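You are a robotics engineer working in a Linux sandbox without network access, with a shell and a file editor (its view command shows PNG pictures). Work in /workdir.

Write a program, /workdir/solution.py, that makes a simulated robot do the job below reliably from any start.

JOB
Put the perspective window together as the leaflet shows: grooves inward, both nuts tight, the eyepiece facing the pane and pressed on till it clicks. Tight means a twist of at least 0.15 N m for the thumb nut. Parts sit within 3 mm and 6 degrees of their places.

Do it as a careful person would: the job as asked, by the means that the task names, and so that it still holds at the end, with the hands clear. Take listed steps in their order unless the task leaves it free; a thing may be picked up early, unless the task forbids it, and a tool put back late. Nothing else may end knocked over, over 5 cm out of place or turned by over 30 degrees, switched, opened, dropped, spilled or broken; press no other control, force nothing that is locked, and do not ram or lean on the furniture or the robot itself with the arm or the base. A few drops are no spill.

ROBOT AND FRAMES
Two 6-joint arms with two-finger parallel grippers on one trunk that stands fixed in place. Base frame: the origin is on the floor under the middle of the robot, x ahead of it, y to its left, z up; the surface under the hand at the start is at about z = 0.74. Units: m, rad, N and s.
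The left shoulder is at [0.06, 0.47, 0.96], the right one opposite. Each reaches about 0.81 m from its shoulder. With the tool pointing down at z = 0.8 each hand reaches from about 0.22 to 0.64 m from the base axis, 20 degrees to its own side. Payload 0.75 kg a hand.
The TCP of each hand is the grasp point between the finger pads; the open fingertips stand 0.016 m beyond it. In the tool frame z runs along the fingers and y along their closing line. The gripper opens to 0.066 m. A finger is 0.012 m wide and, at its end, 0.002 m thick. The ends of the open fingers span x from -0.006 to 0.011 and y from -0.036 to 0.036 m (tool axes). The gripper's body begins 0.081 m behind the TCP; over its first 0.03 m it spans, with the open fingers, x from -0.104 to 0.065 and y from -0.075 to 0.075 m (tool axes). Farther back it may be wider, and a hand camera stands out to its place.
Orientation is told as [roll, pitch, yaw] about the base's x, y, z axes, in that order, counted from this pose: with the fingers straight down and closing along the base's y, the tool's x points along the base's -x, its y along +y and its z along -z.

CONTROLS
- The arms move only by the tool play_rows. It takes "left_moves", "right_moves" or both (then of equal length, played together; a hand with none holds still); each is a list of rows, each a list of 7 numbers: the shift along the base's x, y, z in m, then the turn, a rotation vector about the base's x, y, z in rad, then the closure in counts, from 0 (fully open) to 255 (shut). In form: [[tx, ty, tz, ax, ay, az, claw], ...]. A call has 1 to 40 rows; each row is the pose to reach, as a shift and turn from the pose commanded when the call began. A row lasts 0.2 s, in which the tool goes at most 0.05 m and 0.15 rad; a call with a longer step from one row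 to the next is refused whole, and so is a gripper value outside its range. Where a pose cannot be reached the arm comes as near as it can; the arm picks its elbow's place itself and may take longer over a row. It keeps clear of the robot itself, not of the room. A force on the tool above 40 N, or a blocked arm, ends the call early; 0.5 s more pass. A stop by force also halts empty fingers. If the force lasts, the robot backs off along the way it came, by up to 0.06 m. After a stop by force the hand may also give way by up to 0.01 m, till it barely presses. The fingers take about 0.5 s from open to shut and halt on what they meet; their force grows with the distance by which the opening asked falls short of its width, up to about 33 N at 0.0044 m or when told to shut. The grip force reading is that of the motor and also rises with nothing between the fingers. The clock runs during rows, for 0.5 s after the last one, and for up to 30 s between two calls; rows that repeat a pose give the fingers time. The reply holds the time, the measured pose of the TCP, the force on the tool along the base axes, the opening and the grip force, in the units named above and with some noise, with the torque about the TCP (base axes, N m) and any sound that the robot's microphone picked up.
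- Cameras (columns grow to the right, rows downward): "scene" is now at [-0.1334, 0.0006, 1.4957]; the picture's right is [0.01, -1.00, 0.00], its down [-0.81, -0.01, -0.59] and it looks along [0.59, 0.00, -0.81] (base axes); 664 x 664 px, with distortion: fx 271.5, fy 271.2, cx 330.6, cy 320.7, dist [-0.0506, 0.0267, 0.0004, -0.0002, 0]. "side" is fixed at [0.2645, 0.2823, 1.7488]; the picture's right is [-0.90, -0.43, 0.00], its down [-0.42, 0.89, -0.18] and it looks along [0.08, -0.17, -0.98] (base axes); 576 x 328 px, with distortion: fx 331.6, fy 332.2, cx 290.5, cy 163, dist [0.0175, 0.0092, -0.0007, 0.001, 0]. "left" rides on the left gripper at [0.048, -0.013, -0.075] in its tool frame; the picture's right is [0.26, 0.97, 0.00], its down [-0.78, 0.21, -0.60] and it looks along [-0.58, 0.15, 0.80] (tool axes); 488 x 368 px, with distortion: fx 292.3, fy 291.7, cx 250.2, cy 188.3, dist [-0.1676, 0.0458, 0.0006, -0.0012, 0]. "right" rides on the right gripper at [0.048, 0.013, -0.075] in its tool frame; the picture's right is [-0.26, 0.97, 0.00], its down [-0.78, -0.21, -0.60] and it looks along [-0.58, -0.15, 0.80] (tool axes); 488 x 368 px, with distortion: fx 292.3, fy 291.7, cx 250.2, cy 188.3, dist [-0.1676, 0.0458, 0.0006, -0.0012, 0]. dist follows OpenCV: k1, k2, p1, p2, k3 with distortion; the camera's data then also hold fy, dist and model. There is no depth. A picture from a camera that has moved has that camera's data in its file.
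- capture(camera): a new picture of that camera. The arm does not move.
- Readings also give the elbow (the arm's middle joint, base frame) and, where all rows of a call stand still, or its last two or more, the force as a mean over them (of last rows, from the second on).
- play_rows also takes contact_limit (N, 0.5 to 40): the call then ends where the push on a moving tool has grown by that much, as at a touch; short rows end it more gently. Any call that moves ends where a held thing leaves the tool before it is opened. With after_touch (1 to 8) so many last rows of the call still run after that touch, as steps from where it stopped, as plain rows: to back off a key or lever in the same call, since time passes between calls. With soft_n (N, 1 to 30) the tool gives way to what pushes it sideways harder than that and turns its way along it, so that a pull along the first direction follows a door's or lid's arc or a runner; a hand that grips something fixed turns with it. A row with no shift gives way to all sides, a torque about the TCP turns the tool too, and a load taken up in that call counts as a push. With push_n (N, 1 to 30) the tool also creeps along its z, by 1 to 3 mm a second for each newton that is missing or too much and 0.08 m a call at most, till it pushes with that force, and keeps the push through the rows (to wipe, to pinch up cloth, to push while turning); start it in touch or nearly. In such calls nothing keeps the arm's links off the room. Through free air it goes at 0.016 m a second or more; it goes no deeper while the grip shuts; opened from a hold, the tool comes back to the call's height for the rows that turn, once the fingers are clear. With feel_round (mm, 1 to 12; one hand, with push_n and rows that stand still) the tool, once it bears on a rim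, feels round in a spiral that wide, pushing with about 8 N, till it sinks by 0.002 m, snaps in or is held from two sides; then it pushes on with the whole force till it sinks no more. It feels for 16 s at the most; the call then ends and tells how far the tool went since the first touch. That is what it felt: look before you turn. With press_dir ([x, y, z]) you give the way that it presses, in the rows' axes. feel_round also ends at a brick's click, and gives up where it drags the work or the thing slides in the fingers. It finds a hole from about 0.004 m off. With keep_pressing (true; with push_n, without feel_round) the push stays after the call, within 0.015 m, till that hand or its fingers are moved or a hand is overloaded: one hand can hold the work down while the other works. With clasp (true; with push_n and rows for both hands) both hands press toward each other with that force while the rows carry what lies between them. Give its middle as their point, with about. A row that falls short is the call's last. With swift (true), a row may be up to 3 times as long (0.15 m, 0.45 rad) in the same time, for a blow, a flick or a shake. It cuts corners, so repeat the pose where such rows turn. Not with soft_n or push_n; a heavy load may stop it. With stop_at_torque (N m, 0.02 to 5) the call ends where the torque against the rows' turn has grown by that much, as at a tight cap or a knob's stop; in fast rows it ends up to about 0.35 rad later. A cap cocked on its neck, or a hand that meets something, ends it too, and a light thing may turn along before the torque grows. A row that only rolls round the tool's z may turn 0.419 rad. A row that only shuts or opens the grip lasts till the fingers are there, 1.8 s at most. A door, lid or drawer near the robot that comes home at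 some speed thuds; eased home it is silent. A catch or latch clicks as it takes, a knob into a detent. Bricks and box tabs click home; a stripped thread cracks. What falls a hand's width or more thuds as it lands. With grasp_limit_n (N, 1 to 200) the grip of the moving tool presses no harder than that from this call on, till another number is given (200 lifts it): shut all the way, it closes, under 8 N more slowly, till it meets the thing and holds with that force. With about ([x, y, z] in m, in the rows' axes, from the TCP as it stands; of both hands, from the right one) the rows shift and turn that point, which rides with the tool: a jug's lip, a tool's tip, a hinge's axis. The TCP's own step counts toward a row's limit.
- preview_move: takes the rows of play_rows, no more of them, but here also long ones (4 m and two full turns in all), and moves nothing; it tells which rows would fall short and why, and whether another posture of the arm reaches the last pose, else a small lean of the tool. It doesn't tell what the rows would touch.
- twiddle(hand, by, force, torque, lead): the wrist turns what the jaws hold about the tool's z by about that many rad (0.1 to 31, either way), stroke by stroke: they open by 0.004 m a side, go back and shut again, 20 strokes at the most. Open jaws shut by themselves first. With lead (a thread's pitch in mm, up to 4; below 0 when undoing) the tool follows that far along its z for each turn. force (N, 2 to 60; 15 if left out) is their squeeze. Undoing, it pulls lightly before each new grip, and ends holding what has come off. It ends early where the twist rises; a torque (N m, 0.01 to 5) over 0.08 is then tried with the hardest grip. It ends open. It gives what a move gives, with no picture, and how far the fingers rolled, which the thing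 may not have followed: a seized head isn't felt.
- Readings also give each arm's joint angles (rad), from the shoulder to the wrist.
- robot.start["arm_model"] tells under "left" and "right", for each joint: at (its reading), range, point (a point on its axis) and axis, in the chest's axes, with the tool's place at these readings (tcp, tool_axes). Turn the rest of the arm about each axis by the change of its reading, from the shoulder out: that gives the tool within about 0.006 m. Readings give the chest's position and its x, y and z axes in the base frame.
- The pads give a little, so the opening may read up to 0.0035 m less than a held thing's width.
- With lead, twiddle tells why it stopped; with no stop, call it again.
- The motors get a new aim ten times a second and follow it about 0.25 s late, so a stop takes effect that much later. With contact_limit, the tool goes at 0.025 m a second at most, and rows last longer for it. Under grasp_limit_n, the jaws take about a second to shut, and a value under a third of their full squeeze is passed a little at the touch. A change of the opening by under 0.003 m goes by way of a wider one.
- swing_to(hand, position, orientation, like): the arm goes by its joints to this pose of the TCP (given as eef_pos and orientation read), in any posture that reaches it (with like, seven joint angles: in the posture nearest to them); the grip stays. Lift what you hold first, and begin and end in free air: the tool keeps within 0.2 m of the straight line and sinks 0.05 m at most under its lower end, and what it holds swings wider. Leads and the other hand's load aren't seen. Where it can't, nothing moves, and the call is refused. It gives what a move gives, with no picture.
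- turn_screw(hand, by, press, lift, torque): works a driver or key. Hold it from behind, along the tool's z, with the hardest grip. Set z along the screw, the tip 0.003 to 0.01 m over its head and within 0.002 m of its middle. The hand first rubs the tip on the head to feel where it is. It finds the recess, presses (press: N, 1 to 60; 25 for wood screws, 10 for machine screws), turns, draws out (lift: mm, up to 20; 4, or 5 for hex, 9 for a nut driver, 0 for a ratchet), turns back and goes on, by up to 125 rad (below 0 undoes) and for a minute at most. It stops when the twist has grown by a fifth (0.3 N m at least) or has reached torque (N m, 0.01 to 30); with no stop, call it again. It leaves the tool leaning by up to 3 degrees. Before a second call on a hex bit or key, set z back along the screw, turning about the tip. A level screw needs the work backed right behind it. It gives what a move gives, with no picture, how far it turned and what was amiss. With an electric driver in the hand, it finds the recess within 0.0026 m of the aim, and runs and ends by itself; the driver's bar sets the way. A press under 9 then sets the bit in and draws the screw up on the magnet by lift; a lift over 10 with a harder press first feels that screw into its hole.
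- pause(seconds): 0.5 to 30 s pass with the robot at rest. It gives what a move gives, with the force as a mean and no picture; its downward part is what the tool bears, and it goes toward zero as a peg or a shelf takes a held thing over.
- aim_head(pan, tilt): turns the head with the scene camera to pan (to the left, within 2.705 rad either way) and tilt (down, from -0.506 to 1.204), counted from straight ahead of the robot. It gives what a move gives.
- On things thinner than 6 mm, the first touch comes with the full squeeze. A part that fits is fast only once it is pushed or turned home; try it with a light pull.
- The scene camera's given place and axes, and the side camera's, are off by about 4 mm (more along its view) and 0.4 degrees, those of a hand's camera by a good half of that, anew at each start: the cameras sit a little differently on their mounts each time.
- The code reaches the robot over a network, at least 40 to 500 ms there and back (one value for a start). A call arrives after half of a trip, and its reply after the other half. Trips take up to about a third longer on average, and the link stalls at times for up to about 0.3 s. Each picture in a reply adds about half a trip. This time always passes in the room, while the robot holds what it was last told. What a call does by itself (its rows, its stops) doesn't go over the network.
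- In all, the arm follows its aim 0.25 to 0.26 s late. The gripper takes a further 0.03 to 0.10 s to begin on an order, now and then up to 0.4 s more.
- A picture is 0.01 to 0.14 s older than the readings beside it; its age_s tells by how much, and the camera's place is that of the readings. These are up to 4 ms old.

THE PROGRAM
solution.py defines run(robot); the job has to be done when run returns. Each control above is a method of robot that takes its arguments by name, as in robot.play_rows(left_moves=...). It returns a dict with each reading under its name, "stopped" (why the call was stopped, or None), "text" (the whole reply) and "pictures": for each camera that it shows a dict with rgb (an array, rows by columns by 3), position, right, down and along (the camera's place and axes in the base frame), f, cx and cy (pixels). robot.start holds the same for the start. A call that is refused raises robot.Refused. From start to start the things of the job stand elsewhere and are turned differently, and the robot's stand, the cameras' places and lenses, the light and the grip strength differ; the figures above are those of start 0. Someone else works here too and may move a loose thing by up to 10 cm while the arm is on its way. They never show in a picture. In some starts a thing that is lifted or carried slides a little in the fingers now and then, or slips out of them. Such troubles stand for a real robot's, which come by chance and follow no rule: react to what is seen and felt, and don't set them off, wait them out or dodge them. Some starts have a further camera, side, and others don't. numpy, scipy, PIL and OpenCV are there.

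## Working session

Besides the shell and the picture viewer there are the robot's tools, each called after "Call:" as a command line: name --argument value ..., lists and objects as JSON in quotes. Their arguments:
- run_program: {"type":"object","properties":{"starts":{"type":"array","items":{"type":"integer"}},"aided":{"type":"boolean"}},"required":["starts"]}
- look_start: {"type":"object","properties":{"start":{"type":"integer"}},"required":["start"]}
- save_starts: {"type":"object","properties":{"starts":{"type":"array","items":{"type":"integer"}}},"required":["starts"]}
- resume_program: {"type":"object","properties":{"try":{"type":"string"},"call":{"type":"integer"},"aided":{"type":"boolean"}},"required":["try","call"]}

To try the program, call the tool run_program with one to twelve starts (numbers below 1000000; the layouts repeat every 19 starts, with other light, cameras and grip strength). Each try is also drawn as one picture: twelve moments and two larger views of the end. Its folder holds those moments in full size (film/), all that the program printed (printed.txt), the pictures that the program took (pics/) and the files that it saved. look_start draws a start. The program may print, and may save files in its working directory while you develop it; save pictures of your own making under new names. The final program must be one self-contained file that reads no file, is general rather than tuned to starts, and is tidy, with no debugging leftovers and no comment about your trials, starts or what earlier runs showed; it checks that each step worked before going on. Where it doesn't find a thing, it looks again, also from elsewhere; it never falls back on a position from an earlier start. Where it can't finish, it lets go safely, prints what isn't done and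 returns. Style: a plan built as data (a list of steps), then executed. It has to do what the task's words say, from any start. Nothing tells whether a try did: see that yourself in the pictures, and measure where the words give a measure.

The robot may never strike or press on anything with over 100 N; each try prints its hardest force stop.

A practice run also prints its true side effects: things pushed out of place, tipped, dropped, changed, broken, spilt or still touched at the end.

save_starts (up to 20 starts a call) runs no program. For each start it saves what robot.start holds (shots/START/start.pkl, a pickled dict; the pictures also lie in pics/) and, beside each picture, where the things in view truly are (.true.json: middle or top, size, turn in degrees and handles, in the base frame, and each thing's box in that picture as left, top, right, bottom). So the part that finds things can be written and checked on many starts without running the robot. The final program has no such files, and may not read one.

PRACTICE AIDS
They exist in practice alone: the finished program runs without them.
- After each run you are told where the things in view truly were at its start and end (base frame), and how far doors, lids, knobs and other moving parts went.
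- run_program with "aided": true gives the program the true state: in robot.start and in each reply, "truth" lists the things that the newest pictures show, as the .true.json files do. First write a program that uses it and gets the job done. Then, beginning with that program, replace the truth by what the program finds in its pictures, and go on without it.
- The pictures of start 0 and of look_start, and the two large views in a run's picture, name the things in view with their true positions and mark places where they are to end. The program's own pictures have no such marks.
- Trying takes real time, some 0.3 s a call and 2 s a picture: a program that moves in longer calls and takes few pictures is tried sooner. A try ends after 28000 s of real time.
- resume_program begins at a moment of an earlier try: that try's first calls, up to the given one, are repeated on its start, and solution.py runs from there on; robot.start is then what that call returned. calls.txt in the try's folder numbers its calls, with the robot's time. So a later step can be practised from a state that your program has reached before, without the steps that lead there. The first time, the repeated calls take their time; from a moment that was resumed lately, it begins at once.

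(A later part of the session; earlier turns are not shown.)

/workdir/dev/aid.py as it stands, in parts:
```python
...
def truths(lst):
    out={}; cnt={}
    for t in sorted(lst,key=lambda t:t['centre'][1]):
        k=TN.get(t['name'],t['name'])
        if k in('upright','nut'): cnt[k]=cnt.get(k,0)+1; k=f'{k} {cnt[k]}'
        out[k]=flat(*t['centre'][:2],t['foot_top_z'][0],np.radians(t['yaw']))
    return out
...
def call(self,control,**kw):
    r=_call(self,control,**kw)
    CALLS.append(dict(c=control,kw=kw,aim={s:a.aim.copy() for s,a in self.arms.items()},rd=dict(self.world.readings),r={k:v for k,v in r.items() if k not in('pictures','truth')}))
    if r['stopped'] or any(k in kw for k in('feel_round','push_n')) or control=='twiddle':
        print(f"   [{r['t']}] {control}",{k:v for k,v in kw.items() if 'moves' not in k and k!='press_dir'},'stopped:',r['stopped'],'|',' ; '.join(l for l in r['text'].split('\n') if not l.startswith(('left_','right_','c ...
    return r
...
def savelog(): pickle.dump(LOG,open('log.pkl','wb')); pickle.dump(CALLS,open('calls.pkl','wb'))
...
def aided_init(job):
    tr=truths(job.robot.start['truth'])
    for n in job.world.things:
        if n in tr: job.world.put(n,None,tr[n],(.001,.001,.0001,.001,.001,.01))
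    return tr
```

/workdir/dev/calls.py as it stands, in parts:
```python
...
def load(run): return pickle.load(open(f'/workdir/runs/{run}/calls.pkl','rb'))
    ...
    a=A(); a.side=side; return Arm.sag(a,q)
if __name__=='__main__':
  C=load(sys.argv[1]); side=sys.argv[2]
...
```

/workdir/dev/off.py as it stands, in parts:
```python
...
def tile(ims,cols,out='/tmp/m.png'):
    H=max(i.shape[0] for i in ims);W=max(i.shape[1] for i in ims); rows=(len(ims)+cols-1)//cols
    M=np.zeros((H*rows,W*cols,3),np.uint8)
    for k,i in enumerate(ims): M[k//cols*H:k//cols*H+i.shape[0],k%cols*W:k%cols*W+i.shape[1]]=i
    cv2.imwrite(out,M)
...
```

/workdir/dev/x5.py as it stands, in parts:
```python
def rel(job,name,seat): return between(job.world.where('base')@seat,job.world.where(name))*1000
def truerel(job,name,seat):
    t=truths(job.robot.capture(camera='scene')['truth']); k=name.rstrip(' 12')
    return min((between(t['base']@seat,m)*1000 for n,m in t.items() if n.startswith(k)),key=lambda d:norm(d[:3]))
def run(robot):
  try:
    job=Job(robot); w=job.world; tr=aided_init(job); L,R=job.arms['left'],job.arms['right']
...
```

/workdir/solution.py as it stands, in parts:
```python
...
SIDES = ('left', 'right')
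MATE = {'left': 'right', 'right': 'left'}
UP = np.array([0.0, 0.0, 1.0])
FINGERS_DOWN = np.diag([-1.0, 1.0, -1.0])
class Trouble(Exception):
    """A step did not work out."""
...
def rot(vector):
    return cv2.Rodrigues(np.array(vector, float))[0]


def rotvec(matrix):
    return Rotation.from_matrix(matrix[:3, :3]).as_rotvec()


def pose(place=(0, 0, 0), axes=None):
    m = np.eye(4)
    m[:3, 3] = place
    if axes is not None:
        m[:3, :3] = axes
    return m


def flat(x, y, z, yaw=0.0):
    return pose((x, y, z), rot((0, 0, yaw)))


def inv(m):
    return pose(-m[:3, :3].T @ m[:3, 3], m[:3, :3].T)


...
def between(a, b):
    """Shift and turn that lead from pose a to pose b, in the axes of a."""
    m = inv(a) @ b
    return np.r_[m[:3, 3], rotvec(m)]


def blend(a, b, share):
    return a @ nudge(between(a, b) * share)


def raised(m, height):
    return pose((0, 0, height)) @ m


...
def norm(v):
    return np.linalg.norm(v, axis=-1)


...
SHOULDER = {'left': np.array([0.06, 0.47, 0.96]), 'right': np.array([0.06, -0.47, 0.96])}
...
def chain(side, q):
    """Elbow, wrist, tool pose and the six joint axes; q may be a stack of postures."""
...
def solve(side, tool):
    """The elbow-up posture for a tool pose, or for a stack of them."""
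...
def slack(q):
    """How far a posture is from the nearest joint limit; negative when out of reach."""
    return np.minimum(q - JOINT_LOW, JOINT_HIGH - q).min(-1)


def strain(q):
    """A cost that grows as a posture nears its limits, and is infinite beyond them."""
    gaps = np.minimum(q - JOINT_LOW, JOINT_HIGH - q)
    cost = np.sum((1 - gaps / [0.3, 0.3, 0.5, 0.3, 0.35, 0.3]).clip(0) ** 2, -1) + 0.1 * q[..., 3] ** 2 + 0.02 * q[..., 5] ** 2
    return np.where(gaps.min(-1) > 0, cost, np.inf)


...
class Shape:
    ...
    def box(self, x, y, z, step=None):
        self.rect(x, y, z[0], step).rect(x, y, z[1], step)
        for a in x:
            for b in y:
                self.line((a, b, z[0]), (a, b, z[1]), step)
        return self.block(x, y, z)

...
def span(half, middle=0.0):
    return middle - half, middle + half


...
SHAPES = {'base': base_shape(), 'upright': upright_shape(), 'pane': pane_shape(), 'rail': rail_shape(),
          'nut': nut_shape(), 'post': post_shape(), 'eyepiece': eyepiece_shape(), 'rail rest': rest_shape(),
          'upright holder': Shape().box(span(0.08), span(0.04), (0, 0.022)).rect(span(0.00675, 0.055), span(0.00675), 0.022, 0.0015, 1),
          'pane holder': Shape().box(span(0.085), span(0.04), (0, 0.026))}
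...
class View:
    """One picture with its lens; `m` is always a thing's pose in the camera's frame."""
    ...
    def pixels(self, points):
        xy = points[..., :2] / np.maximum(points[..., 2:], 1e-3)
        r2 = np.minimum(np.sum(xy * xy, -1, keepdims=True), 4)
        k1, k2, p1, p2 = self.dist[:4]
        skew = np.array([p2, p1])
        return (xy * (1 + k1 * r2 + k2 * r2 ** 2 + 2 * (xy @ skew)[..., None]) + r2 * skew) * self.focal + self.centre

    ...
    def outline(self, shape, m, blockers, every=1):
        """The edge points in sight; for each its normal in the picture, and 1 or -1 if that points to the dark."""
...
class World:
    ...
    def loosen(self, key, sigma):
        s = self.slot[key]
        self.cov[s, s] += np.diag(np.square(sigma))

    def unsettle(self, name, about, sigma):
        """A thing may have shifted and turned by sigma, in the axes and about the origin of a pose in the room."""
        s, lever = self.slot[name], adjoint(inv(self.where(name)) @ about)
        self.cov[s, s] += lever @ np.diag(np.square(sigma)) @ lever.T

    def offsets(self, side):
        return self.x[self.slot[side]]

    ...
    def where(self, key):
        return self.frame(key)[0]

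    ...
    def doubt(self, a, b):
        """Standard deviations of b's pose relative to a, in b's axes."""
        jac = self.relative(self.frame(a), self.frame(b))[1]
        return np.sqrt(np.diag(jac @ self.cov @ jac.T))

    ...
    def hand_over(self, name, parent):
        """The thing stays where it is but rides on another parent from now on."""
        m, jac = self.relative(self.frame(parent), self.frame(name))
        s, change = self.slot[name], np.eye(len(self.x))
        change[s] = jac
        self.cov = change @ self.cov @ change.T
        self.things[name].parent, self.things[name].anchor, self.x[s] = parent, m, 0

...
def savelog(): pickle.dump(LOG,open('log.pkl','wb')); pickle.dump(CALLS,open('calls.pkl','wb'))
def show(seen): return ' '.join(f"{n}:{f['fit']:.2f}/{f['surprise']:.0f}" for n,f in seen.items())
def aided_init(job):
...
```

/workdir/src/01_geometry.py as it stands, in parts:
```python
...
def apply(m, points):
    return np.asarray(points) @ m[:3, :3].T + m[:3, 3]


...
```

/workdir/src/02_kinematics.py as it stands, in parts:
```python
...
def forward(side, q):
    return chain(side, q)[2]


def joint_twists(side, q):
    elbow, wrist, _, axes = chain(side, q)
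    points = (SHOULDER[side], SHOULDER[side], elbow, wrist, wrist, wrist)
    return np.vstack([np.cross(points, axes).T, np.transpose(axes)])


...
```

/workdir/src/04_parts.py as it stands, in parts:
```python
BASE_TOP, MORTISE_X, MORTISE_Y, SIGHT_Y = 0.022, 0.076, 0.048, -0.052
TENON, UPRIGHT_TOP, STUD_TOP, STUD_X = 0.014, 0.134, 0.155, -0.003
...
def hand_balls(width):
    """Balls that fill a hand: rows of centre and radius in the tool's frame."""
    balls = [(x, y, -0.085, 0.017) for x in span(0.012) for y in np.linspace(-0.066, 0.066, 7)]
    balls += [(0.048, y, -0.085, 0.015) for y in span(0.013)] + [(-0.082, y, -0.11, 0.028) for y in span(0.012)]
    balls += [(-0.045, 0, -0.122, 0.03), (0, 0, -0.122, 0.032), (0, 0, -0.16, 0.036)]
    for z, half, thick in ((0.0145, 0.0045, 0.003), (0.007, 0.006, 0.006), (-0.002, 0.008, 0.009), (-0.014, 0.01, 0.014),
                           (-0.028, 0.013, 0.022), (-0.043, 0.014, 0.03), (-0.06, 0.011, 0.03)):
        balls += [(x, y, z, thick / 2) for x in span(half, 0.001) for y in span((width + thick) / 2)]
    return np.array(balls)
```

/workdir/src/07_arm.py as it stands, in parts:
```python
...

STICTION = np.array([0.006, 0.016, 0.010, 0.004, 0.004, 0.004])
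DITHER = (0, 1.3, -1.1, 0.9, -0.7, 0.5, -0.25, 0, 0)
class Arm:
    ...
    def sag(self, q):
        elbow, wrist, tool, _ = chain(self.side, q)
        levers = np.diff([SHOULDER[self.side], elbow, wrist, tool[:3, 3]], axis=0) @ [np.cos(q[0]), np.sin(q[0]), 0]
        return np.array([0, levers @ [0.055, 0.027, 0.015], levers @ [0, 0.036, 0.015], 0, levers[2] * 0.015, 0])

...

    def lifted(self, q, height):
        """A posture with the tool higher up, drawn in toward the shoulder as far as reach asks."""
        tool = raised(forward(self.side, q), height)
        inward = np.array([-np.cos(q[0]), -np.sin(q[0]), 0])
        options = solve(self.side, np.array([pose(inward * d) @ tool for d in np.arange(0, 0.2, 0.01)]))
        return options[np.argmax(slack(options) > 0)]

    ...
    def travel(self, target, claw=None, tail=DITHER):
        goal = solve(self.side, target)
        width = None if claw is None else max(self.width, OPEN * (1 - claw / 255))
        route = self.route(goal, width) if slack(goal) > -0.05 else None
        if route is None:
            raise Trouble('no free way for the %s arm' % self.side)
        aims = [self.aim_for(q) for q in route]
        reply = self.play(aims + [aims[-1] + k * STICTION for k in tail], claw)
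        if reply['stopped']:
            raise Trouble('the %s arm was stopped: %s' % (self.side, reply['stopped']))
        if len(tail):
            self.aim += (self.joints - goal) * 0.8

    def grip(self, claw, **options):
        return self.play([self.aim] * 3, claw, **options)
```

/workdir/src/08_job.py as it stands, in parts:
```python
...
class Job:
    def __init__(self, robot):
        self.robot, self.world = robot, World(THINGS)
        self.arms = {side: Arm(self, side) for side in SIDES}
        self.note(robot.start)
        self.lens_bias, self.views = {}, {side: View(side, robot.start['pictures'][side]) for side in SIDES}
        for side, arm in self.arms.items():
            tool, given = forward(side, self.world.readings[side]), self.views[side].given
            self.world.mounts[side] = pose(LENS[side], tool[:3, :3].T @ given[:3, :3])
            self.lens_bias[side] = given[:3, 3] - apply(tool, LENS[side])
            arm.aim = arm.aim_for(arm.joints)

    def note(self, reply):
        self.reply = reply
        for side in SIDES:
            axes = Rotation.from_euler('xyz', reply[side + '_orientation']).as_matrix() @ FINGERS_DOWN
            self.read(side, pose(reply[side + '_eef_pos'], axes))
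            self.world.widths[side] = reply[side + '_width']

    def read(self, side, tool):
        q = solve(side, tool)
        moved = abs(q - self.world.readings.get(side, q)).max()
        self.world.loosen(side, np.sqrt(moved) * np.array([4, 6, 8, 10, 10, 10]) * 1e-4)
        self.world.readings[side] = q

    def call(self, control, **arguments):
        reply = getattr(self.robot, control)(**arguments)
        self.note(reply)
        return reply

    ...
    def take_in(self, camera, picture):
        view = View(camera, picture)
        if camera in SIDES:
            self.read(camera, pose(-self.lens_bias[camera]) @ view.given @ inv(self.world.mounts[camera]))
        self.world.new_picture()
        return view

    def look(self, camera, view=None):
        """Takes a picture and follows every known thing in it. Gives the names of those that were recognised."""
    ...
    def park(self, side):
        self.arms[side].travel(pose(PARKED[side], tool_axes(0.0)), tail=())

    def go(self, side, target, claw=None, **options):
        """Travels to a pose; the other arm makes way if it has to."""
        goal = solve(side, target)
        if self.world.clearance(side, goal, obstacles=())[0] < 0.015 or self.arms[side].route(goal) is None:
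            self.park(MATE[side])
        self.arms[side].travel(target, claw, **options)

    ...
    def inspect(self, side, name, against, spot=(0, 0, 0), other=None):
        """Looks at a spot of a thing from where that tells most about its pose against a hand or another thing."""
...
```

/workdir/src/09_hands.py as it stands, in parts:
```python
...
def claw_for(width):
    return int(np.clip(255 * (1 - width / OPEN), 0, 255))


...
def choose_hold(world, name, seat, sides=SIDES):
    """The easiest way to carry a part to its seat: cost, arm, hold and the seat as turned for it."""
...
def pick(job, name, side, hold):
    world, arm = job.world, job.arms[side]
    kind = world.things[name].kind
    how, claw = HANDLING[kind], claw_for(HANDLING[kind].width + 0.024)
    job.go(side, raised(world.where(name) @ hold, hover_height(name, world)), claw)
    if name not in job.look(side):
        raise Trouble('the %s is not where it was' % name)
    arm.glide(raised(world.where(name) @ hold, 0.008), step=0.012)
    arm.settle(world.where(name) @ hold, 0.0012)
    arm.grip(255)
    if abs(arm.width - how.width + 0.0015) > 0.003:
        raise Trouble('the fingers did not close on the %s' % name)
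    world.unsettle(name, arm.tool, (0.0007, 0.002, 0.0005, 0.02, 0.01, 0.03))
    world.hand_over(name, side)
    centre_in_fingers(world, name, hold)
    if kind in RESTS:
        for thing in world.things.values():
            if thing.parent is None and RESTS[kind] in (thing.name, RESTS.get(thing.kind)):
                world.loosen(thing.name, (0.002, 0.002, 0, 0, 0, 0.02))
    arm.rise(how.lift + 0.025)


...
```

```bash
cd /workdir; cat > dev/id3.py <<'E'
from dev.calls import *
C=[c for c in load('017_start6') if 'tag' in c]
E=[];T=[]
for c in C:
    r=c['r']; q=c['rd']['left']; m=forward('left',q); J=joint_twists('left',q); F=np.array(r['left_force']); M=np.array(r['left_torque'])
    tau=J.T@np.r_[F,M+np.cross(m[:3,3],F)]; e=q-c['aim']['left']-sag('left',q); E.append(e);T.append(tau)
    yaw,lean,d,tool,g=c['tag']; print(lean,np.array(d)*1e3,'tip',(apply(tool,(0,0,.016))-apply(g,(0,0,.016)))*1e3,'e',(e*1e3).round().astype(int),'tau',tau,'F',F,M*10)
E=np.array(E);T=np.array(T)
print([round(float(T[:,j]@T[:,j]/(E[:,j]@T[:,j]))) for j in range(6)],[round(float(E[:,j]@T[:,j]/(E[:,j]@E[:,j]))) for j in range(6)])
E
python dev/id3.py
```

```text
0.0 [ 0.  0. 10.] tip [ 1.7 -2.  17.9] e [  0 -13  -3   0   3   5] tau [ 0.3 -0.7  0.5  0.1  0.8  0.1] F [-1.6  3.2  2.6] [ 1.   1.2 -0.9]
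0.0 [0. 0. 5.] tip [ 1.6 -1.7 12.7] e [  0 -11  -5   0   6   5] tau [ 0.2 -0.2  1.2  0.1  1.3  0.1] F [-3.1  5.   2.3] [ 0.5  1.  -1.4]
0.0 [0. 0. 0.] tip [ 2.3 -2.6  8.7] e [  0 -13  -5   1   3   5] tau [-0.1 -1.1  0.1 -0.   0.7  0. ] F [-1.8  2.2  3.1] [ 0.9  1.1 -0.5]
0.0 [ 0.  0. -5.] tip [ 2.3 -2.8  2.9] e [  0 -12  -5   1   2   4] tau [-0.5 -0.5  0.5 -0.2  0.8  0.1] F [-2.5  1.9  2.2] [ 0.9  1.4 -0.9]
0.0 [  0.   0. -10.] tip [ 2.9 -3.   0.9] e [  1 -15 -10   1  10   5] tau [-0.5 -2.6 -0.8 -0.1  0.6  0.1] F [-1.9  1.3  5.7] [ 1.   1.2 -0.7]
0.0 [  0.   0. -15.] tip [ 3.  -3.   0.8] e [  0 -25  -7   2  15   3] tau [ 0.1 -5.  -0.5  0.1  1.9  0.1] F [-5.3  7.3 12.2] [ 1.3  1.4 -0.9]
0.0 [  0.   0. -20.] tip [ 3.1 -3.1  0.8] e [  0 -33  -9   2  25   3] tau [ 0.1 -6.7 -0.4  0.   2.9  0.1] F [-7.5 10.1 16.9] [ 3.3  3.  -0.7]
0.0 [  0.   0. -25.] tip [ 3.4 -3.4  0.8] e [  1 -42  -8   2  31   3] tau [ 0.2 -8.5 -0.5  0.1  3.8  0.1] F [-9.4 13.  21.6] [ 5.3  4.2 -0.5]
0.0 [  0.   0. -20.] tip [ 3.4 -3.5  0.8] e [  0 -33  -9   2  23   3] tau [ 0.4 -7.1 -0.9  0.2  2.6  0.1] F [-6.1  9.4 17. ] [ 3.2  3.  -1. ]
0.0 [  6.   0. -20.] tip [ 5.5 -6.6  1. ] e [ -8 -36  -3   0  16  -5] tau [-1.  -6.2  0.9 -0.3  3.7 -0. ] F [-12.8  13.6  17.1] [ 0.8 -0.6  0.5]
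0.0 [  0.   6. -20.] tip [ 5.4 -6.4  1.4] e [ -6 -27 -24   0   1  -3] tau [-0.8 -8.8 -6.7 -0.2 -2.  -0. ] F [ 5.2 -9.2 12.7] [2.2 1.1 0.2]
0.0 [ -6.   0. -20.] tip [ 5.4 -6.4  1.4] e [  8 -31 -15   2  -4   5] tau [ 0.5 -7.3 -4.8  0.2 -0.9  0.1] F [ 3.9 -3.4 11.7] [ 1.4  1.4 -0.8]
0.0 [  0.  -6. -20.] tip [ 6.1 -7.3  1. ] e [  6 -36  -3   3  17   1] tau [ 0.4 -6.4  0.5  0.1  3.4  0.1] F [-9.8 14.1 17. ] [ 0.5  1.  -0.6]
0.0 [  0.   0. -20.] tip [ 6.2 -7.3  1.2] e [  0 -29 -18   3  11  -4] tau [ 0.3 -8.4 -5.8  0.1 -1.3 -0. ] F [ 5.4 -6.1 12.9] [3.5 2.  0.4]
0.0 [  0.   0. -15.] tip [ 6.1 -7.2  1.3] e [  0 -21 -17   3   1  -4] tau [-0.1 -4.9 -3.  -0.1 -0.5 -0.1] F [ 1.4 -2.4  7.9] [0.9 0.3 0.6]
0.0 [  0.   0. -10.] tip [ 5.9 -7.   1.3] e [ -1 -12 -16   4  -7  -4] tau [ 0.3 -3.8 -3.2  0.2 -1.3 -0. ] F [ 3.7 -4.   4.6] [-0.8 -1.7  0.5]
0.0 [ 0.  0. -5.] tip [ 4.1 -4.7  1.1] e [  0  -5 -12   2  -6  -3] tau [-0.3 -2.6 -3.6 -0.1 -2.2 -0.1] F [ 5.6 -8.3  1.1] [-1.  -1.3  0.6]
0.0 [0. 0. 0.] tip [ 2.3 -2.7  0.8] e [  0   5 -12   1  -2  -3] tau [-0.  -1.7 -3.2 -0.  -2.2 -0. ] F [ 6.2 -8.3 -0.5] [-0.8 -1.2  0.5]
0.0 [ 0.  0. 10.] tip [-0.7  1.3  1.2] e [ 0 18 -5  2 -2 -3] tau [ 0.  -0.1 -3.2  0.1 -2.9 -0.1] F [  8.5 -11.1  -4.5] [-0.2 -1.4  0.8]
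0.0 [ 0.  0. 20.] tip [-0.7  1.6 12. ] e [ 0 15 -2  2 -2 -3] tau [-0.2  1.1 -2.2 -0.1 -2.6 -0. ] F [  7.3 -10.1  -6. ] [-0.9 -0.9  0.3]
0.45 [ 0.  0. 10.] tip [ 1.3 -2.3 16.9] e [ -1 -12  -1   3  -2  -4] tau [ 0.2 -1.5 -0.2 -0.   0.2 -0. ] F [-1.3  2.1  3.8] [1.1 1.1 0.2]
0.45 [0. 0. 5.] tip [ 0.5 -1.6 10.3] e [-1 -9 -1  2  4 -4] tau [-0.1  0.3  2.3  0.   1.2 -0. ] F [-5.1  6.2  1.8] [-1.  -0.8  0.2]
0.45 [0. 0. 0.] tip [ 0.3 -1.2  6. ] e [ -1 -11  -2   3   9  -4] tau [-0.  -0.8  1.3 -0.   0.9 -0. ] F [-3.8  4.8  3.8] [1.1 1.1 0.3]
0.45 [ 0.  0. -5.] tip [ 1.4 -2.5  4.9] e [ -1 -18  -2   3   8  -6] tau [-0.2 -2.3  1.  -0.   1.  -0. ] F [-5.2  6.1  7.1] [1.6 1.2 0.3]
0.45 [  0.   0. -10.] tip [ 2.6 -4.   5. ] e [ -1 -26  -5   5  12 -11] tau [-0.2 -4.3  1.1 -0.1  1.4 -0.1] F [-8.   9.6 12.3] [2.2 1.9 0.7]
0.45 [  0.   0. -15.] tip [ 3.9 -5.9  5.3] e [ -1 -35  -5   5  10 -10] tau [-0.9 -6.4  0.1 -0.2  1.3 -0.1] F [-9.6  9.7 16.5] [2.3 2.4 0.6]
0.45 [  0.   0. -20.] tip [ 5.5 -7.8  5.3] e [ -1 -43  -7   2  10  -7] tau [-0.5 -8.8 -1.  -0.2  0.9 -0.1] F [-9.5 10.8 21. ] [2.2 2.5 0.5]
0.45 [  0.   0. -25.] tip [  8.  -10.9   5.2] e [  0 -48 -12  -3   6   0] tau [-0.3 -9.9 -1.8 -0.2  0.7 -0.1] F [-9.2 10.9 22.9] [2.6 2.4 0.7]
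0.45 [  0.   0. -20.] tip [  8.1 -10.8   5.3] e [ -1 -36 -15   0  -1  -4] tau [-0.4 -7.8 -1.9 -0.2  0.1 -0.1] F [-6.6  7.2 17. ] [-0.3  0.3  0.5]
0.45 [  6.   0. -20.] tip [  8.3 -11.3   5.2] e [ -9 -41  -7   0   4  -6] tau [-0.9 -7.9 -0.7 -0.2  0.9 -0.1] F [-10.1  10.3  18.8] [0.5 0.7 0.5]
0.45 [  0.   6. -20.] tip [  8.3 -11.2   5.5] e [ -7 -27 -31  -6  -5  -2] tau [-0.8 -8.2 -6.7 -0.3 -2.3 -0.1] F [ 3.4 -6.9 12.5] [0.8 1.5 0.6]
0.45 [ -6.   0. -20.] tip [  8.2 -11.1   5.5] e [  7 -30 -27  -1  -5   5] tau [ 0.9 -6.8 -4.6  0.1 -1.5  0.1] F [ 3.  -1.2 11.5] [ 1.1  0.6 -0.6]
0.45 [  0.  -6. -20.] tip [  8.9 -12.    5.2] e [  6 -42  -6  -2   2   8] tau [ 0.1 -7.7 -0.   0.1  1.1  0.1] F [-9.7 13.1 19. ] [ 0.9  0.2 -0.7]
0.45 [  0.   0. -20.] tip [  9.1 -12.1   5.3] e [ -1 -33 -22   2   0  -5] tau [-0.1 -8.9 -5.2 -0.2 -1.4 -0. ] F [ 0.3 -0.7 16. ] [1.8 2.  0. ]
0.45 [  0.   0. -15.] tip [  8.9 -12.1   5.4] e [ -1 -21 -25  -6  -6   3] tau [-0.1 -5.5 -4.9 -0.2 -1.8 -0.1] F [ 3.6 -5.3  7.7] [-0.2  0.3  0.8]
0.45 [  0.   0. -10.] tip [  8.1 -11.2   5.5] e [ -1 -12 -24  -7 -11   9] tau [ 0.3 -4.  -4.9 -0.1 -2.2 -0. ] F [ 6.  -7.   3.7] [-2.1 -1.6  0.4]
0.45 [ 0.  0. -5.] tip [ 6.3 -8.6  5.3] e [  0  -5 -22  -6  -6  11] tau [ 0.2 -2.3 -4.  -0.  -2.   0.1] F [ 6.2 -7.4  0.6] [-1.7 -1.6 -0.4]
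0.45 [0. 0. 0.] tip [ 4.1 -6.1  5.2] e [ -1   1 -17  -5  -5  10] tau [ 0.2 -1.3 -3.5  0.  -1.8  0.1] F [ 6.5 -7.6 -1.2] [-0.9 -1.  -0.9]
0.45 [ 0.  0. 10.] tip [ 0.1 -1.1  5.2] e [  0  14 -10  -6   2  12] tau [ 0.1  1.3 -2.2  0.1 -1.6  0.1] F [ 6.8 -8.3 -6.2] [-1.  -1.3 -0.6]
0.45 [ 0.  0. 20.] tip [-0.6 -0.1 13.2] e [-1 17 -9 -1  3  5] tau [ 0.1  1.1 -1.7  0.  -1.3  0. ] F [ 5.4 -6.5 -5. ] [-1.1 -1.  -0.3]
0.35 [ 0.  0. 10.] tip [ 2.1 -2.  18.1] e [  3 -15  -1  -3  -1   7] tau [ 0.2 -1.   0.1  0.1  0.6  0.1] F [-1.2  2.1  2.8] [ 1.2  1.3 -0.1]
0.35 [0. 0. 5.] tip [ 2.  -2.1 12.7] e [  2 -14   0  -3  -2   6] tau [ 0.2 -1.3 -0.1  0.1  0.6  0.1] F [-1.1  2.1  3.3] [ 0.9  1.  -0.5]
0.35 [0. 0. 0.] tip [ 1.9 -2.2  7.5] e [  2 -14   0  -4  -2   6] tau [ 0.5 -1.   0.5  0.2  1.   0.1] F [-1.6  3.8  3.5] [ 1.4  1.  -0.4]
0.35 [ 0.  0. -5.] tip [ 2.2 -2.7  3.8] e [  2 -15  -2  -3   0   7] tau [ 0.2 -2.3 -0.8  0.3  0.4  0.1] F [-0.3  1.2  4.8] [ 1.1  1.3 -0.5]
0.35 [  0.   0. -10.] tip [ 2.3 -2.7  3.7] e [  2 -24  -2  -3   8   7] tau [ 0.2 -2.8  0.5  0.2  1.8  0.1] F [-4.4  6.7  8. ] [ 1.4  1.5 -0.7]
0.35 [  0.   0. -15.] tip [ 2.7 -3.1  3.8] e [  0 -33  -1   2  14   9] tau [-0.1 -5.3  0.1  0.2  2.6  0.2] F [-7.3  9.4 13.9] [ 2.3  2.2 -0.5]
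0.35 [  0.   0. -20.] tip [ 4.  -4.5  3.8] e [ -1 -39  -6   5  20   9] tau [ 0.4 -7.9 -1.1  0.7  2.8  0.2] F [-6.6 10.1 18.9] [ 3.1  3.  -0.5]
0.35 [  0.   0. -25.] tip [ 5.  -5.5  3.8] e [ -1 -47  -8   7  25   9] tau [  0.  -10.   -1.6   0.7   3.4   0.2] F [-8.8 11.7 23.5] [ 4.   3.7 -0.1]
0.35 [  0.   0. -20.] tip [ 5.  -5.6  3.8] e [ -1 -38  -7   9  14   4] tau [-0.4 -8.5 -2.6  0.7  1.6  0.2] F [-4.8  5.3 18. ] [ 1.9  1.8 -1. ]
0.35 [  6.   0. -20.] tip [ 6.3 -8.3  3.9] e [-11 -41  -1   9  12  -3] tau [ 0.1 -6.8  0.2  0.3  3.2 -0. ] F [-10.1  13.5  17.4] [-0.6  0.1  0. ]
0.35 [  0.   6. -20.] tip [ 6.3 -8.2  4. ] e [ -6 -28 -29   9   3   7] tau [-0.8 -9.2 -6.4  1.1 -1.5  0.1] F [ 3.9 -7.4 14. ] [ 1.3  1.  -0.4]
0.35 [ -6.   0. -20.] tip [ 6.1 -8.   4. ] e [  9 -34 -17  10  -4   7] tau [ 1.4 -6.3 -1.7  0.9  1.3  0.1] F [-2.   7.2 13.4] [-1.5  0.2 -1.2]
0.35 [  0.  -6. -20.] tip [ 6.8 -8.8  3.8] e [  3 -41   0  12  13  -4] tau [ 1.2 -6.8  0.5  0.5  3.6 -0. ] F [-9.3 15.7 17.9] [-0.9  0.4 -0.1]
0.35 [  0.   0. -20.] tip [ 6.8 -8.8  3.8] e [ -2 -29 -25  10  16   0] tau [ -0.6 -10.   -5.7   1.   -0.4   0. ] F [ 1.2 -3.7 17.1] [2.5 1.9 0.9]
0.35 [  0.   0. -15.] tip [ 6.8 -8.8  3.9] e [ -1 -23 -19  12   1  -2] tau [-0.9 -7.5 -5.6  0.9 -1.6 -0. ] F [ 3.9 -8.  10.7] [1.6 0.2 0.7]
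0.35 [  0.   0. -10.] tip [ 6.6 -8.8  4. ] e [ -1 -15 -19  11  -7  -4] tau [-0.7 -5.7 -5.9  0.8 -2.6 -0.1] F [  7.2 -11.9   5.7] [ 0.6 -0.5  1.1]
0.35 [ 0.  0. -5.] tip [ 5.2 -7.8  4. ] e [ -1  -6 -19   8  -9  -7] tau [-1.4 -4.2 -5.3  0.4 -3.  -0.1] F [  6.2 -12.4   2.6] [-2.  -1.4  0.5]
0.35 [0. 0. 0.] tip [ 3.1 -5.2  3.8] e [ -1  -1 -11   4 -10  -7] tau [-1.2 -2.9 -4.6  0.4 -2.9 -0.1] F [  6.6 -12.2   0.4] [-1.5 -1.3  0.1]
0.35 [ 0.  0. 10.] tip [-0.6 -0.5  3.9] e [-1 13 -3  0 -6 -7] tau [-1.1 -0.7 -4.   0.2 -3.4 -0.1] F [  8.1 -14.   -4.2] [-1.  -1.2  0.2]
0.35 [ 0.  0. 20.] tip [-1.7  1.7 10.1] e [-1 18  1  0 -4 -5] tau [-0.3  1.1 -0.9 -0.1 -1.4 -0.1] F [ 3.2 -5.4 -4.3] [-1.1 -0.7  0.8]
[247, 226, 258, 97, 246, 18] [100, 202, 214, 53, 147, 12]
```

```bash
cd /workdir
python - <<'E'
p='/workdir/src/07_arm.py'; s=open(p).read()
a=s.index('STICTION ='); b=s.index('    def lifted(')
s=s[:a]+'''STICTION = np.array([0.0055, 0.014, 0.006, 0.003, 0.004, 0.007])
STIFFNESS = np.array([45.0, 210.0, 225.0, 14.0, 40.0, 12.0])
DITHER = (0, 1.5, -1.3, 1.05, -0.8, 0.55, -0.3, 0, 0)
FREE = np.zeros(3)


class Arm:
    """Drives one arm to true poses, against the sag, give and friction of its joints."""

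    def __init__(self, job, side):
        self.job, self.side, self.world = job, side, job.world
        self.claw, self.aim, self.trim = 0, None, np.zeros(6)

    @property
    def joints(self):
        return self.world.readings[self.side] + self.world.offsets(self.side)

    @property
    def tool(self):
        return self.world.where(self.side)

    @property
    def width(self):
        return self.world.widths[self.side]

    def sag(self, q):
        elbow, wrist, tool, _ = chain(self.side, q)
        levers = np.diff([SHOULDER[self.side], elbow, wrist, tool[:3, 3]], axis=0) @ [np.cos(q[0]), np.sin(q[0]), 0]
        return np.array([0, levers @ [0.055, 0.027, 0.015], levers @ [0, 0.036, 0.015], 0, levers[2] * 0.015, 0])

    def aim_for(self, q):
        return q - self.world.offsets(self.side) - self.sag(q) + self.trim

    def give(self, q, force, point):
        """How far the joints must be led for a point of the tool to push with a force."""
        lever = apply(forward(self.side, q), point)
        return joint_twists(self.side, q).T @ np.r_[force, np.cross(lever, force)] / STIFFNESS

    def relax(self):
        """Commands the pose in which the arm is, so that the command is known and nothing is pushed."""
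        self.aim = self.aim_for(self.joints)
        m = forward(self.side, self.aim)
        self.job.call('swing_to', hand=self.side, position=m[:3, 3].tolist(),
                      orientation=Rotation.from_matrix(m[:3, :3] @ FINGERS_DOWN).as_euler('xyz').tolist())

    def rows(self, aims):
        start, self.aim = forward(self.side, self.aim), aims[-1]
        return [[*map(float, m[:3, 3] - start[:3, 3]), *map(float, rotvec(m[:3, :3] @ start[:3, :3].T)), self.claw]
                for m in forward(self.side, np.array(aims))]

    def play(self, aims, claw=None, **options):
        """Plays the aims as rows, one for each, or more where the step is too long for one."""
        self.claw = self.claw if claw is None else claw
        postures, last = [], self.aim
        for aim in aims:
            tools = forward(self.side, np.linspace(last, aim, 9))
            shift, turn = norm(np.diff(tools[:, :3, 3], axis=0)), norm(np.diff(tools[:, :3, :3], axis=0).reshape(8, 9))
            count = int(8 * max(shift.max() / 0.044, turn.max() / np.sqrt(2) / 0.135)) + 1
            postures += list(np.linspace(last, aim, count + 1)[1:])
            last = aim
        for first in range(0, len(postures), 40):
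            reply = self.job.call('play_rows', **{self.side + '_moves': self.rows(postures[first:first + 40])}, **options)
            if reply['stopped'] or abs(self.aim_for(self.joints) - self.aim).max() > 0.25:
                self.relax()
                break
        return reply

    def lead(self, legs, point=(0, 0, 0), force=FREE):
        """Aims for legs of (tool pose, force, rows): each joint is led by its friction and by what the force takes."""
        last, q = self.tool, self.joints
        ahead, aims = self.aim - self.aim_for(q) - self.give(q, force, point), []
        for target, push, count in legs:
            for share in np.arange(1, count + 1) / count:
                before, q = q, solve(self.side, blend(last, target, share))
                if slack(q) < -0.12:
                    raise Trouble('a move is out of reach')
                ahead = np.clip(ahead + 4 * (q - before), -STICTION, STICTION)
                aims.append(self.aim_for(q) + ahead + self.give(q, force + (push - force) * share, point))
            last, force = target, push
        return aims

    def work(self, legs, point=(0, 0, 0), force=FREE, **options):
        aims = self.lead(legs, point, force)
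        return self.play(aims + aims[-1:], **options)

    def glide(self, target, step=0.01, **options):
        way = between(self.tool, target)
        return self.work([(target, FREE, int(max(norm(way[:3]), 0.2 * norm(way[3:])) / step) + 2)], **options)

    def rise(self, height):
        return self.glide(raised(self.tool, height), 0.005)

    def settle(self, target, within=0.001, point=(0, 0, 0), tries=5):
        """Shakes the friction out of the joints, and corrects till the point of the tool is where it should be."""
        q = solve(self.side, target)
        for attempt in range(tries):
            self.play([self.aim_for(q) + k * STICTION for k in DITHER])
            miss = norm(apply(self.tool, point) - apply(target, point))
            if miss < within * (1 + attempt / tries):
                break
            self.trim = (self.trim + 0.4 * (q - self.joints)).clip(-0.012, 0.012)
        return miss

'''+s[b:]
s=s.replace('''        aims = [self.aim_for(q) for q in route]
''','''        self.trim *= 0.5
        aims = [self.aim_for(q) for q in route]
''').replace('''        if len(tail):
            self.aim += (self.joints - goal) * 0.8
''','')
open(p,'w').write(s)
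p='/workdir/src/08_job.py'; s=open(p).read()
s=s.replace("        for side, arm in self.arms.items():\n            tool, given","        for side in SIDES:\n            tool, given").replace("            arm.aim = arm.aim_for(arm.joints)\n","        for arm in self.arms.values():\n            arm.relax()\n")
open(p,'w').write(s)
p='/workdir/src/04_parts.py'; s=open(p).read()
s=s.replace("((0.0145, 0.0045, 0.003), (0.007, 0.006, 0.006),","((0.015, 0.007, 0.003), (0.007, 0.007, 0.006),").replace("span(half, 0.001)","span(half, 0.002)")
open(p,'w').write(s)
p='/workdir/src/09_hands.py'; s=open(p).read()
s=s.replace("    arm.glide(raised(world.where(name) @ hold, 0.008), step=0.012)\n","    arm.glide(raised(world.where(name) @ hold, 0.002))\n")
open(p,'w').write(s)
p='/workdir/dev/aid.py'; s=open(p).read()
s=s.replace("aim={s:a.aim.copy() for","aim={s:np.copy(a.aim) for")
s+='''def rel(job,name,seat): return between(job.world.where('base')@seat,job.world.where(name))*1000
def truerel(job,name,seat):
    t=truths(job.robot.capture(camera='scene')['truth']); k=name.rstrip(' 12')
    return min((between(t['base']@seat,m)*1000 for n,m in t.items() if n.startswith(k)),key=lambda d:norm(d[:3]))
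def brief(seen,*names): return ' '.join(f"{n}:{seen[n]['fit']:.2f}/{seen[n]['surprise']:.0f}" if n in seen else n+':-' for n in names)
'''
open(p,'w').write(s)
E
cat > dev/x8.py <<'E'
def tilted(seat,u,pivot,tilt,back,h):
    return seat@pose(-back*u+[0,0,h])@pose(pivot)@pose(axes=rot(np.cross(UP,u)*tilt))@pose(-np.array(pivot))
def run(robot):
  try:
    job=Job(robot); w=job.world; tr=aided_init(job); L,R=job.arms['left'],job.arms['right']
    for s in SIDES: job.look(s,job.take_in(s,robot.start['pictures'][s]))
    for s in SIDES:
        job.park(MATE[s])
        for k in range(2): job.inspect(s,'base',s)
    job.park('right')
    for name,seat in (('upright 1',flat(-MORTISE_X,MORTISE_Y,.008,0)),('upright 2',flat(MORTISE_X,MORTISE_Y,.008,np.pi))):
        cost,side,hold,end=choose_hold(w,name,w.where('base')@seat); arm=job.arms[side]
        print(name,side,round(cost,2),hold[:3,2])
        job.inspect(side,name,side,(0,0,.1))
        pick(job,name,side,hold); print('width',arm.width*1000,brief(job.look(side),name),between(hold,inv(w.where(name))@arm.tool)*1000)
        def goal(m): return w.where('base')@m@inv(w.where(name))@arm.tool
        u=min((np.array([a,b,0])/2**.5 for a in(1,-1) for b in(1,-1)),key=lambda u:strain(solve(side,goal(tilted(seat,u,u*.009,.16,.003,.014)))))
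        T=lambda tilt,back,h:tilted(seat,u,u*.009,tilt,back,TENON+h)
        job.go(side,goal(T(.16,.003,.012))); print(u,brief(job.look(side),name,'base'),rel(job,name,T(.16,.003,.012)))
        print(brief(job.inspect(MATE[side],name,'base',(0,0,.02)),name,'base'),rel(job,name,T(.16,.003,.012)),w.doubt('base',name)*1000)
        tip=apply(inv(arm.tool)@w.where(name),u*.009); U=(w.where('base')@seat)[:3,:3]@u
        print('miss',arm.settle(goal(T(.16,.003,.004)),.001,tip)*1000,rel(job,name,T(.16,.003,.004)))
        F=FREE
        for m,f,n in ((T(.16,.003,-.001),-2*UP,5),(T(.16,0,-.003),-3*UP+2*U,8),(T(0,0,-.006),-3*UP+1*U,12),(T(0,0,-.014),-5*UP,6),(T(0,0,-.014),-14*UP,4),(T(0,0,-.014),FREE,4)):
            r=arm.work([(goal(m),f,n)],tip,F); F=f
            print('  low corner',(apply(inv(w.where('base')@seat)@w.where(name),u*.009)-u*.009)*1000,rel(job,name,seat)[3:],r['left_force'])
        w.unsettle(name,arm.tool,(.001,.0003,.001,.005,.02,.005)); w.loosen('base',(.002,.002,0,0,0,.01))
        for s in SIDES: print(brief(job.look(s),name,'base'),rel(job,name,seat))
        arm.grip(claw_for(.045)); w.hand_over(name,'base'); w.loosen(name,(.001,.001,.002,.02,.02,.02)); arm.rise(.07)
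        print(brief(job.look(MATE[side]),name,'base'),rel(job,name,seat),'true',truerel(job,name,seat))
  finally: savelog()
E
cat src/*.py dev/aid.py dev/x8.py > solution.py; python -c "import solution"
```

```text
(no output)
```

Call:
run_program --starts '[6]' --aided true

```text
start 6: the program ran to its end; ended at 156 s after 66 calls; force stops 0; side effects: none; picture: runs/018_start6/film.png
truly, at the start (base frame, m): window base middle [0.4, -0.013, 0.751], turned 96.0 degrees; grooved upright middle [0.426, 0.348, 0.825], turned -173.0 degrees; grooved upright middle [0.432, 0.293, 0.825], turned -173.0 degrees; grid pane middle [0.447, -0.311, 0.805], turned -101.0 degrees; top rail middle [0.304, -0.343, 0.759], turned -113.0 degrees; sight post middle [0.627, 0.153, 0.769], turned -174.0 degrees; thumb nut middle [0.495, 0.161, 0.747], turned 35.0 degrees; thumb nut middle [0.27, 0.072, 0.747], turned 73.0 degrees; eyepiece middle [0.549, -0.05, 0.76], turned 53.0 degrees; pane holder middle [0.447, -0.311, 0.753], turned -101.0 degrees; upright holder middle [0.432, 0.293, 0.751], turned -83.0 degrees; rail rest middle [0.304, -0.343, 0.747], turned -113.0 degrees; leaflet middle [0.732, -0.103, 0.873], turned -99.0 degrees
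truly, at the end (base frame, m): window base middle [0.403, -0.007, 0.751], turned 94.0 degrees; grooved upright middle [0.349, 0.066, 0.825], turned -86.0 degrees; grooved upright middle [0.36, -0.086, 0.825], turned 94.0 degrees; grid pane middle [0.447, -0.311, 0.805], turned -101.0 degrees; top rail middle [0.304, -0.343, 0.759], turned -113.0 degrees; sight post middle [0.627, 0.153, 0.769], turned -174.0 degrees; thumb nut middle [0.495, 0.161, 0.747], turned 35.0 degrees; thumb nut middle [0.27, 0.072, 0.747], turned 73.0 degrees; eyepiece middle [0.549, -0.05, 0.76], turned 53.0 degrees; pane holder middle [0.447, -0.311, 0.753], turned -101.0 degrees; upright holder middle [0.432, 0.294, 0.751], turned -83.0 degrees; rail rest middle [0.304, -0.343, 0.747], turned -113.0 degrees; leaflet middle [0.732, -0.103, 0.873], turned -99.0 degrees
upright 1 left 0.2 [-0.4  0.  -0.9]
width 19.2 upright 1:0.74/2 [ 0.5  0.2  0.8  4.  -2.1  0.6]
[0.7 0.7 0. ] upright 1:0.53/3 base:0.95/2 [ 1.4 -1.5  0.4 -2.2 -5.9 -3.4]
upright 1:0.61/0 base:0.87/7 [ 0.9 -1.5  0.6 -2.9 -2.2 -3.2] [0.2 0.2 0.2 1.3 2.1 3.1]
miss 0.6661066516181278 [ 0.2 -0.4  0.5  1.3  1.2 -0. ]
  low corner [-2.4 -3.7 14.6] [-119.6  114.7    2.3] [-4.5, 9.4, 6.8]
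  low corner [-0.8 -1.5 14.2] [-119.2  115.    -3.7] [7.0, -7.2, 4.9]
  low corner [5.2 4.6 2.2] [ 10.2 -19.6   0.4] [-7.6, 14.8, 4.2]
  low corner [-0.1  1.5  2.2] [ 1.1 -0.6 -8.4] [-5.0, 7.5, 10.5]
  low corner [0.3 0.8 2.1] [-13.4  -7.6  -9.3] [-4.0, 3.0, 21.5]
  low corner [-1.6  1.   2.4] [ 1.1  4.4 -5.4] [-2.7, 2.4, 6.0]
upright 1:0.65/9 base:0.95/5 [ -0.6  -0.4   1.7  13.7 -25.9   8.1]
upright 1:0.52/5 base:0.83/1 [ -0.1  -0.2   1.4  15.2 -35.8   8.6]
upright 1:0.73/3 base:0.86/1 [ 0.2  0.2  0.8  7.4 -2.1  8.2] true [-0.   0.8  0.   0.   0.   0. ]
upright 2 left 0.03 [ 0.  0. -1.]
width 18.8 upright 2:0.53/1 [-0.   0.3  1.3  0.2 -0.6 -2.3]
[-0.7  0.7  0. ] upright 2:0.55/0 base:0.87/1 [-1.5  0.9  1.1 -0.3  2.2 -3.7]
upright 2:0.67/3 base:0.89/0 [-1.6  1.1  1.1  0.7  2.7 -2.1] [0.1 0.1 0.2 1.8 1.3 4.2]
miss 0.6960141736848333 [ 0.3 -0.2 -0.5 -3.  -2.5  1.8]
  low corner [ 0.7 -0.4  9.3] [-104.6 -107.3   -4.3] [0.8, 1.2, 3.2]
  low corner [-9.2  9.4  8.1] [-92.9 -89.  -12.6] [-0.3, -3.5, 0.6]
  low corner [-12.7  13.5   5.9] [14.5 21.4 12.3] [-5.6, 11.4, 4.3]
  low corner [-9.3 11.3  2. ] [ 9.6 12.4 16.2] [3.4, 2.9, 14.7]
  low corner [-9.  10.7 -0.1] [ 7.6 11.3 10.2] [2.5, 4.7, 23.5]
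  low corner [-1.9  3.8 -0.1] [4.7 2.3 7.1] [-4.3, 9.9, 2.8]
upright 2:- base:0.85/13 [ 3.  -1.6 -0.2  3.1  2.8 24.8]
upright 2:0.71/2 base:0.88/0 [ 2.8  1.2 -0.2 30.6  4.4 22.8]
upright 2:0.71/4 base:0.88/0 [ 2.   0.8  2.7  4.9 -8.1 23.5] true [-0.6 -0.8  0.   0.   0.   0. ]
```

```bash
cd /workdir
cat > dev/see.py <<'E'
import pickle,sys
from solution import *
from dev.off import tile,ortho
def loadlog(run): return pickle.load(open(f'/workdir/runs/{run}/log.pkl','rb'))
def view(e):
    p=dict(e['pic']); p['rgb']=cv2.imdecode(p['rgb'],1); return View(e['cam'],p)
def overlay(e,names=None,sc=2,crop=None,rot=False,dots=True,pad=25):
    v=view(e); im=cv2.resize(v.rgb[...,::-1],None,fx=sc,fy=sc,interpolation=cv2.INTER_CUBIC).copy(); box=None
    for n,f in e['res'].items():
        if names and n not in names: continue
        P,_=v.outline(SHAPES[n.rstrip(' 12')],f['pose'],()); U=(v.pixels(apply(f['pose'],P))+.5)*sc-.5
        if n==crop and len(U): box=(U.min(0)-pad*sc).clip(0).astype(int),(U.max(0)+pad*sc).astype(int)
        for u in U[::2] if dots else (): cv2.circle(im,(int(round(u[0]*8)),int(round(u[1]*8))),6,(255,0,255) if f['fit']>.45 else (0,0,255),-1,cv2.LINE_AA,3)
    if box is not None: im=im[box[0][1]:box[1][1],box[0][0]:box[1][0]]
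    return np.ascontiguousarray(im[::-1,::-1]) if rot else im
if __name__=='__main__':
    L=loadlog(sys.argv[1])
    if len(sys.argv)==2:
        for i,e in enumerate(L): print(i,e['t'],e['cam'],' '.join(f"{n}:{f['fit']:.2f}/{f['surprise']:.0f}" for n,f in e['res'].items() if f['count']>25))
    else:
        ims=[overlay(L[int(i)],sc=float(sys.argv[3]),rot=L[int(i)]['cam'] in SIDES) for i in sys.argv[4:]]
        for im,i in zip(ims,sys.argv[4:]): cv2.putText(im,f"{i} {L[int(i)]['cam']} {L[int(i)]['t']}",(3,14),0,.5,(0,255,255),1)
        tile(ims,int(sys.argv[2]))
E
python dev/see.py 018_start6 | cut -c1-150; python dev/see.py 018_start6 2 1.4 8 9 15 16
```

```text
0 1.8 left base:0.78/0 upright holder:0.84/1 upright 1:0.82/0 upright 2:0.75/0 post:0.75/0 nut 2:0.96/0
1 1.8 right base:0.93/3 pane holder:0.83/1 rail:0.67/1 rail rest:0.69/1 pane:0.60/1 eyepiece:0.77/0 nut 2:0.86/1
2 11.7 left base:0.86/2 pane holder:0.85/2 rail:0.56/1 rail rest:0.68/1 pane:0.26/1 eyepiece:0.69/1 nut 1:0.72/0
3 17.3 left base:0.96/1 pane holder:0.85/1 nut 1:0.88/4 nut 2:0.83/0
4 29.7 right base:0.84/6 upright holder:0.92/0 upright 1:0.57/2 upright 2:0.61/2 pane:0.64/6 eyepiece:0.71/1 nut 1:0.77/0 nut 2:0.81/0
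5 38.4 right base:0.96/3 eyepiece:0.65/0 nut 1:0.77/4
6 46.9 left base:0.89/0 upright holder:0.95/1 upright 1:0.62/2 upright 2:0.75/3 post:0.63/1 nut 1:0.94/0 nut 2:0.97/0
7 51.5 left upright 1:0.68/0 upright 2:0.89/5 post:0.70/1
8 61.5 left upright holder:0.96/0 upright 1:0.74/2 upright 2:0.95/1 post:0.74/0
9 68.3 left base:0.95/2 pane holder:0.93/0 rail rest:0.56/0 upright 1:0.53/3
10 73.2 right base:0.87/7 pane holder:0.94/3 upright 1:0.61/0 pane:0.26/2 nut 1:0.73/0 nut 2:0.88/0
11 92.0 left base:0.95/5 upright 1:0.65/9 pane:0.76/0
12 92.0 right base:0.83/1 pane holder:0.93/1 upright 1:0.52/5 pane:0.25/2 nut 2:0.84/0
13 99.2 right base:0.86/1 pane holder:0.94/0 upright 1:0.73/3 pane:0.26/2 nut 1:0.83/0 nut 2:0.89/0
14 105.4 left upright holder:0.90/3 upright 2:0.77/1 post:0.75/2 nut 2:0.92/1
15 109.7 left base:0.86/1 upright holder:0.79/1 pane holder:0.90/0 upright 2:0.50/1 pane:0.33/0 eyepiece:0.73/0 nut 2:0.96/1
16 119.6 left upright holder:0.96/0 upright 2:0.53/1 eyepiece:0.71/0
17 126.1 left base:0.87/1 upright 1:0.75/2 upright 2:0.55/0 post:0.72/4
18 126.1 right base:0.89/0 pane holder:0.93/0 upright 1:0.78/0 upright 2:0.67/3 pane:0.25/2 nut 1:0.79/1 nut 2:0.72/0
19 146.5 left base:0.85/13 upright 2:0.30/12 post:0.67/1
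20 146.5 right base:0.88/0 pane holder:0.94/0 upright 1:0.76/1 upright 2:0.71/2 pane:0.27/2 nut 1:0.86/0 nut 2:0.76/0
21 154.6 right base:0.88/0 pane holder:0.93/0 upright 1:0.76/0 upright 2:0.71/4 pane:0.26/2 nut 1:0.85/0 nut 2:0.76/0
```

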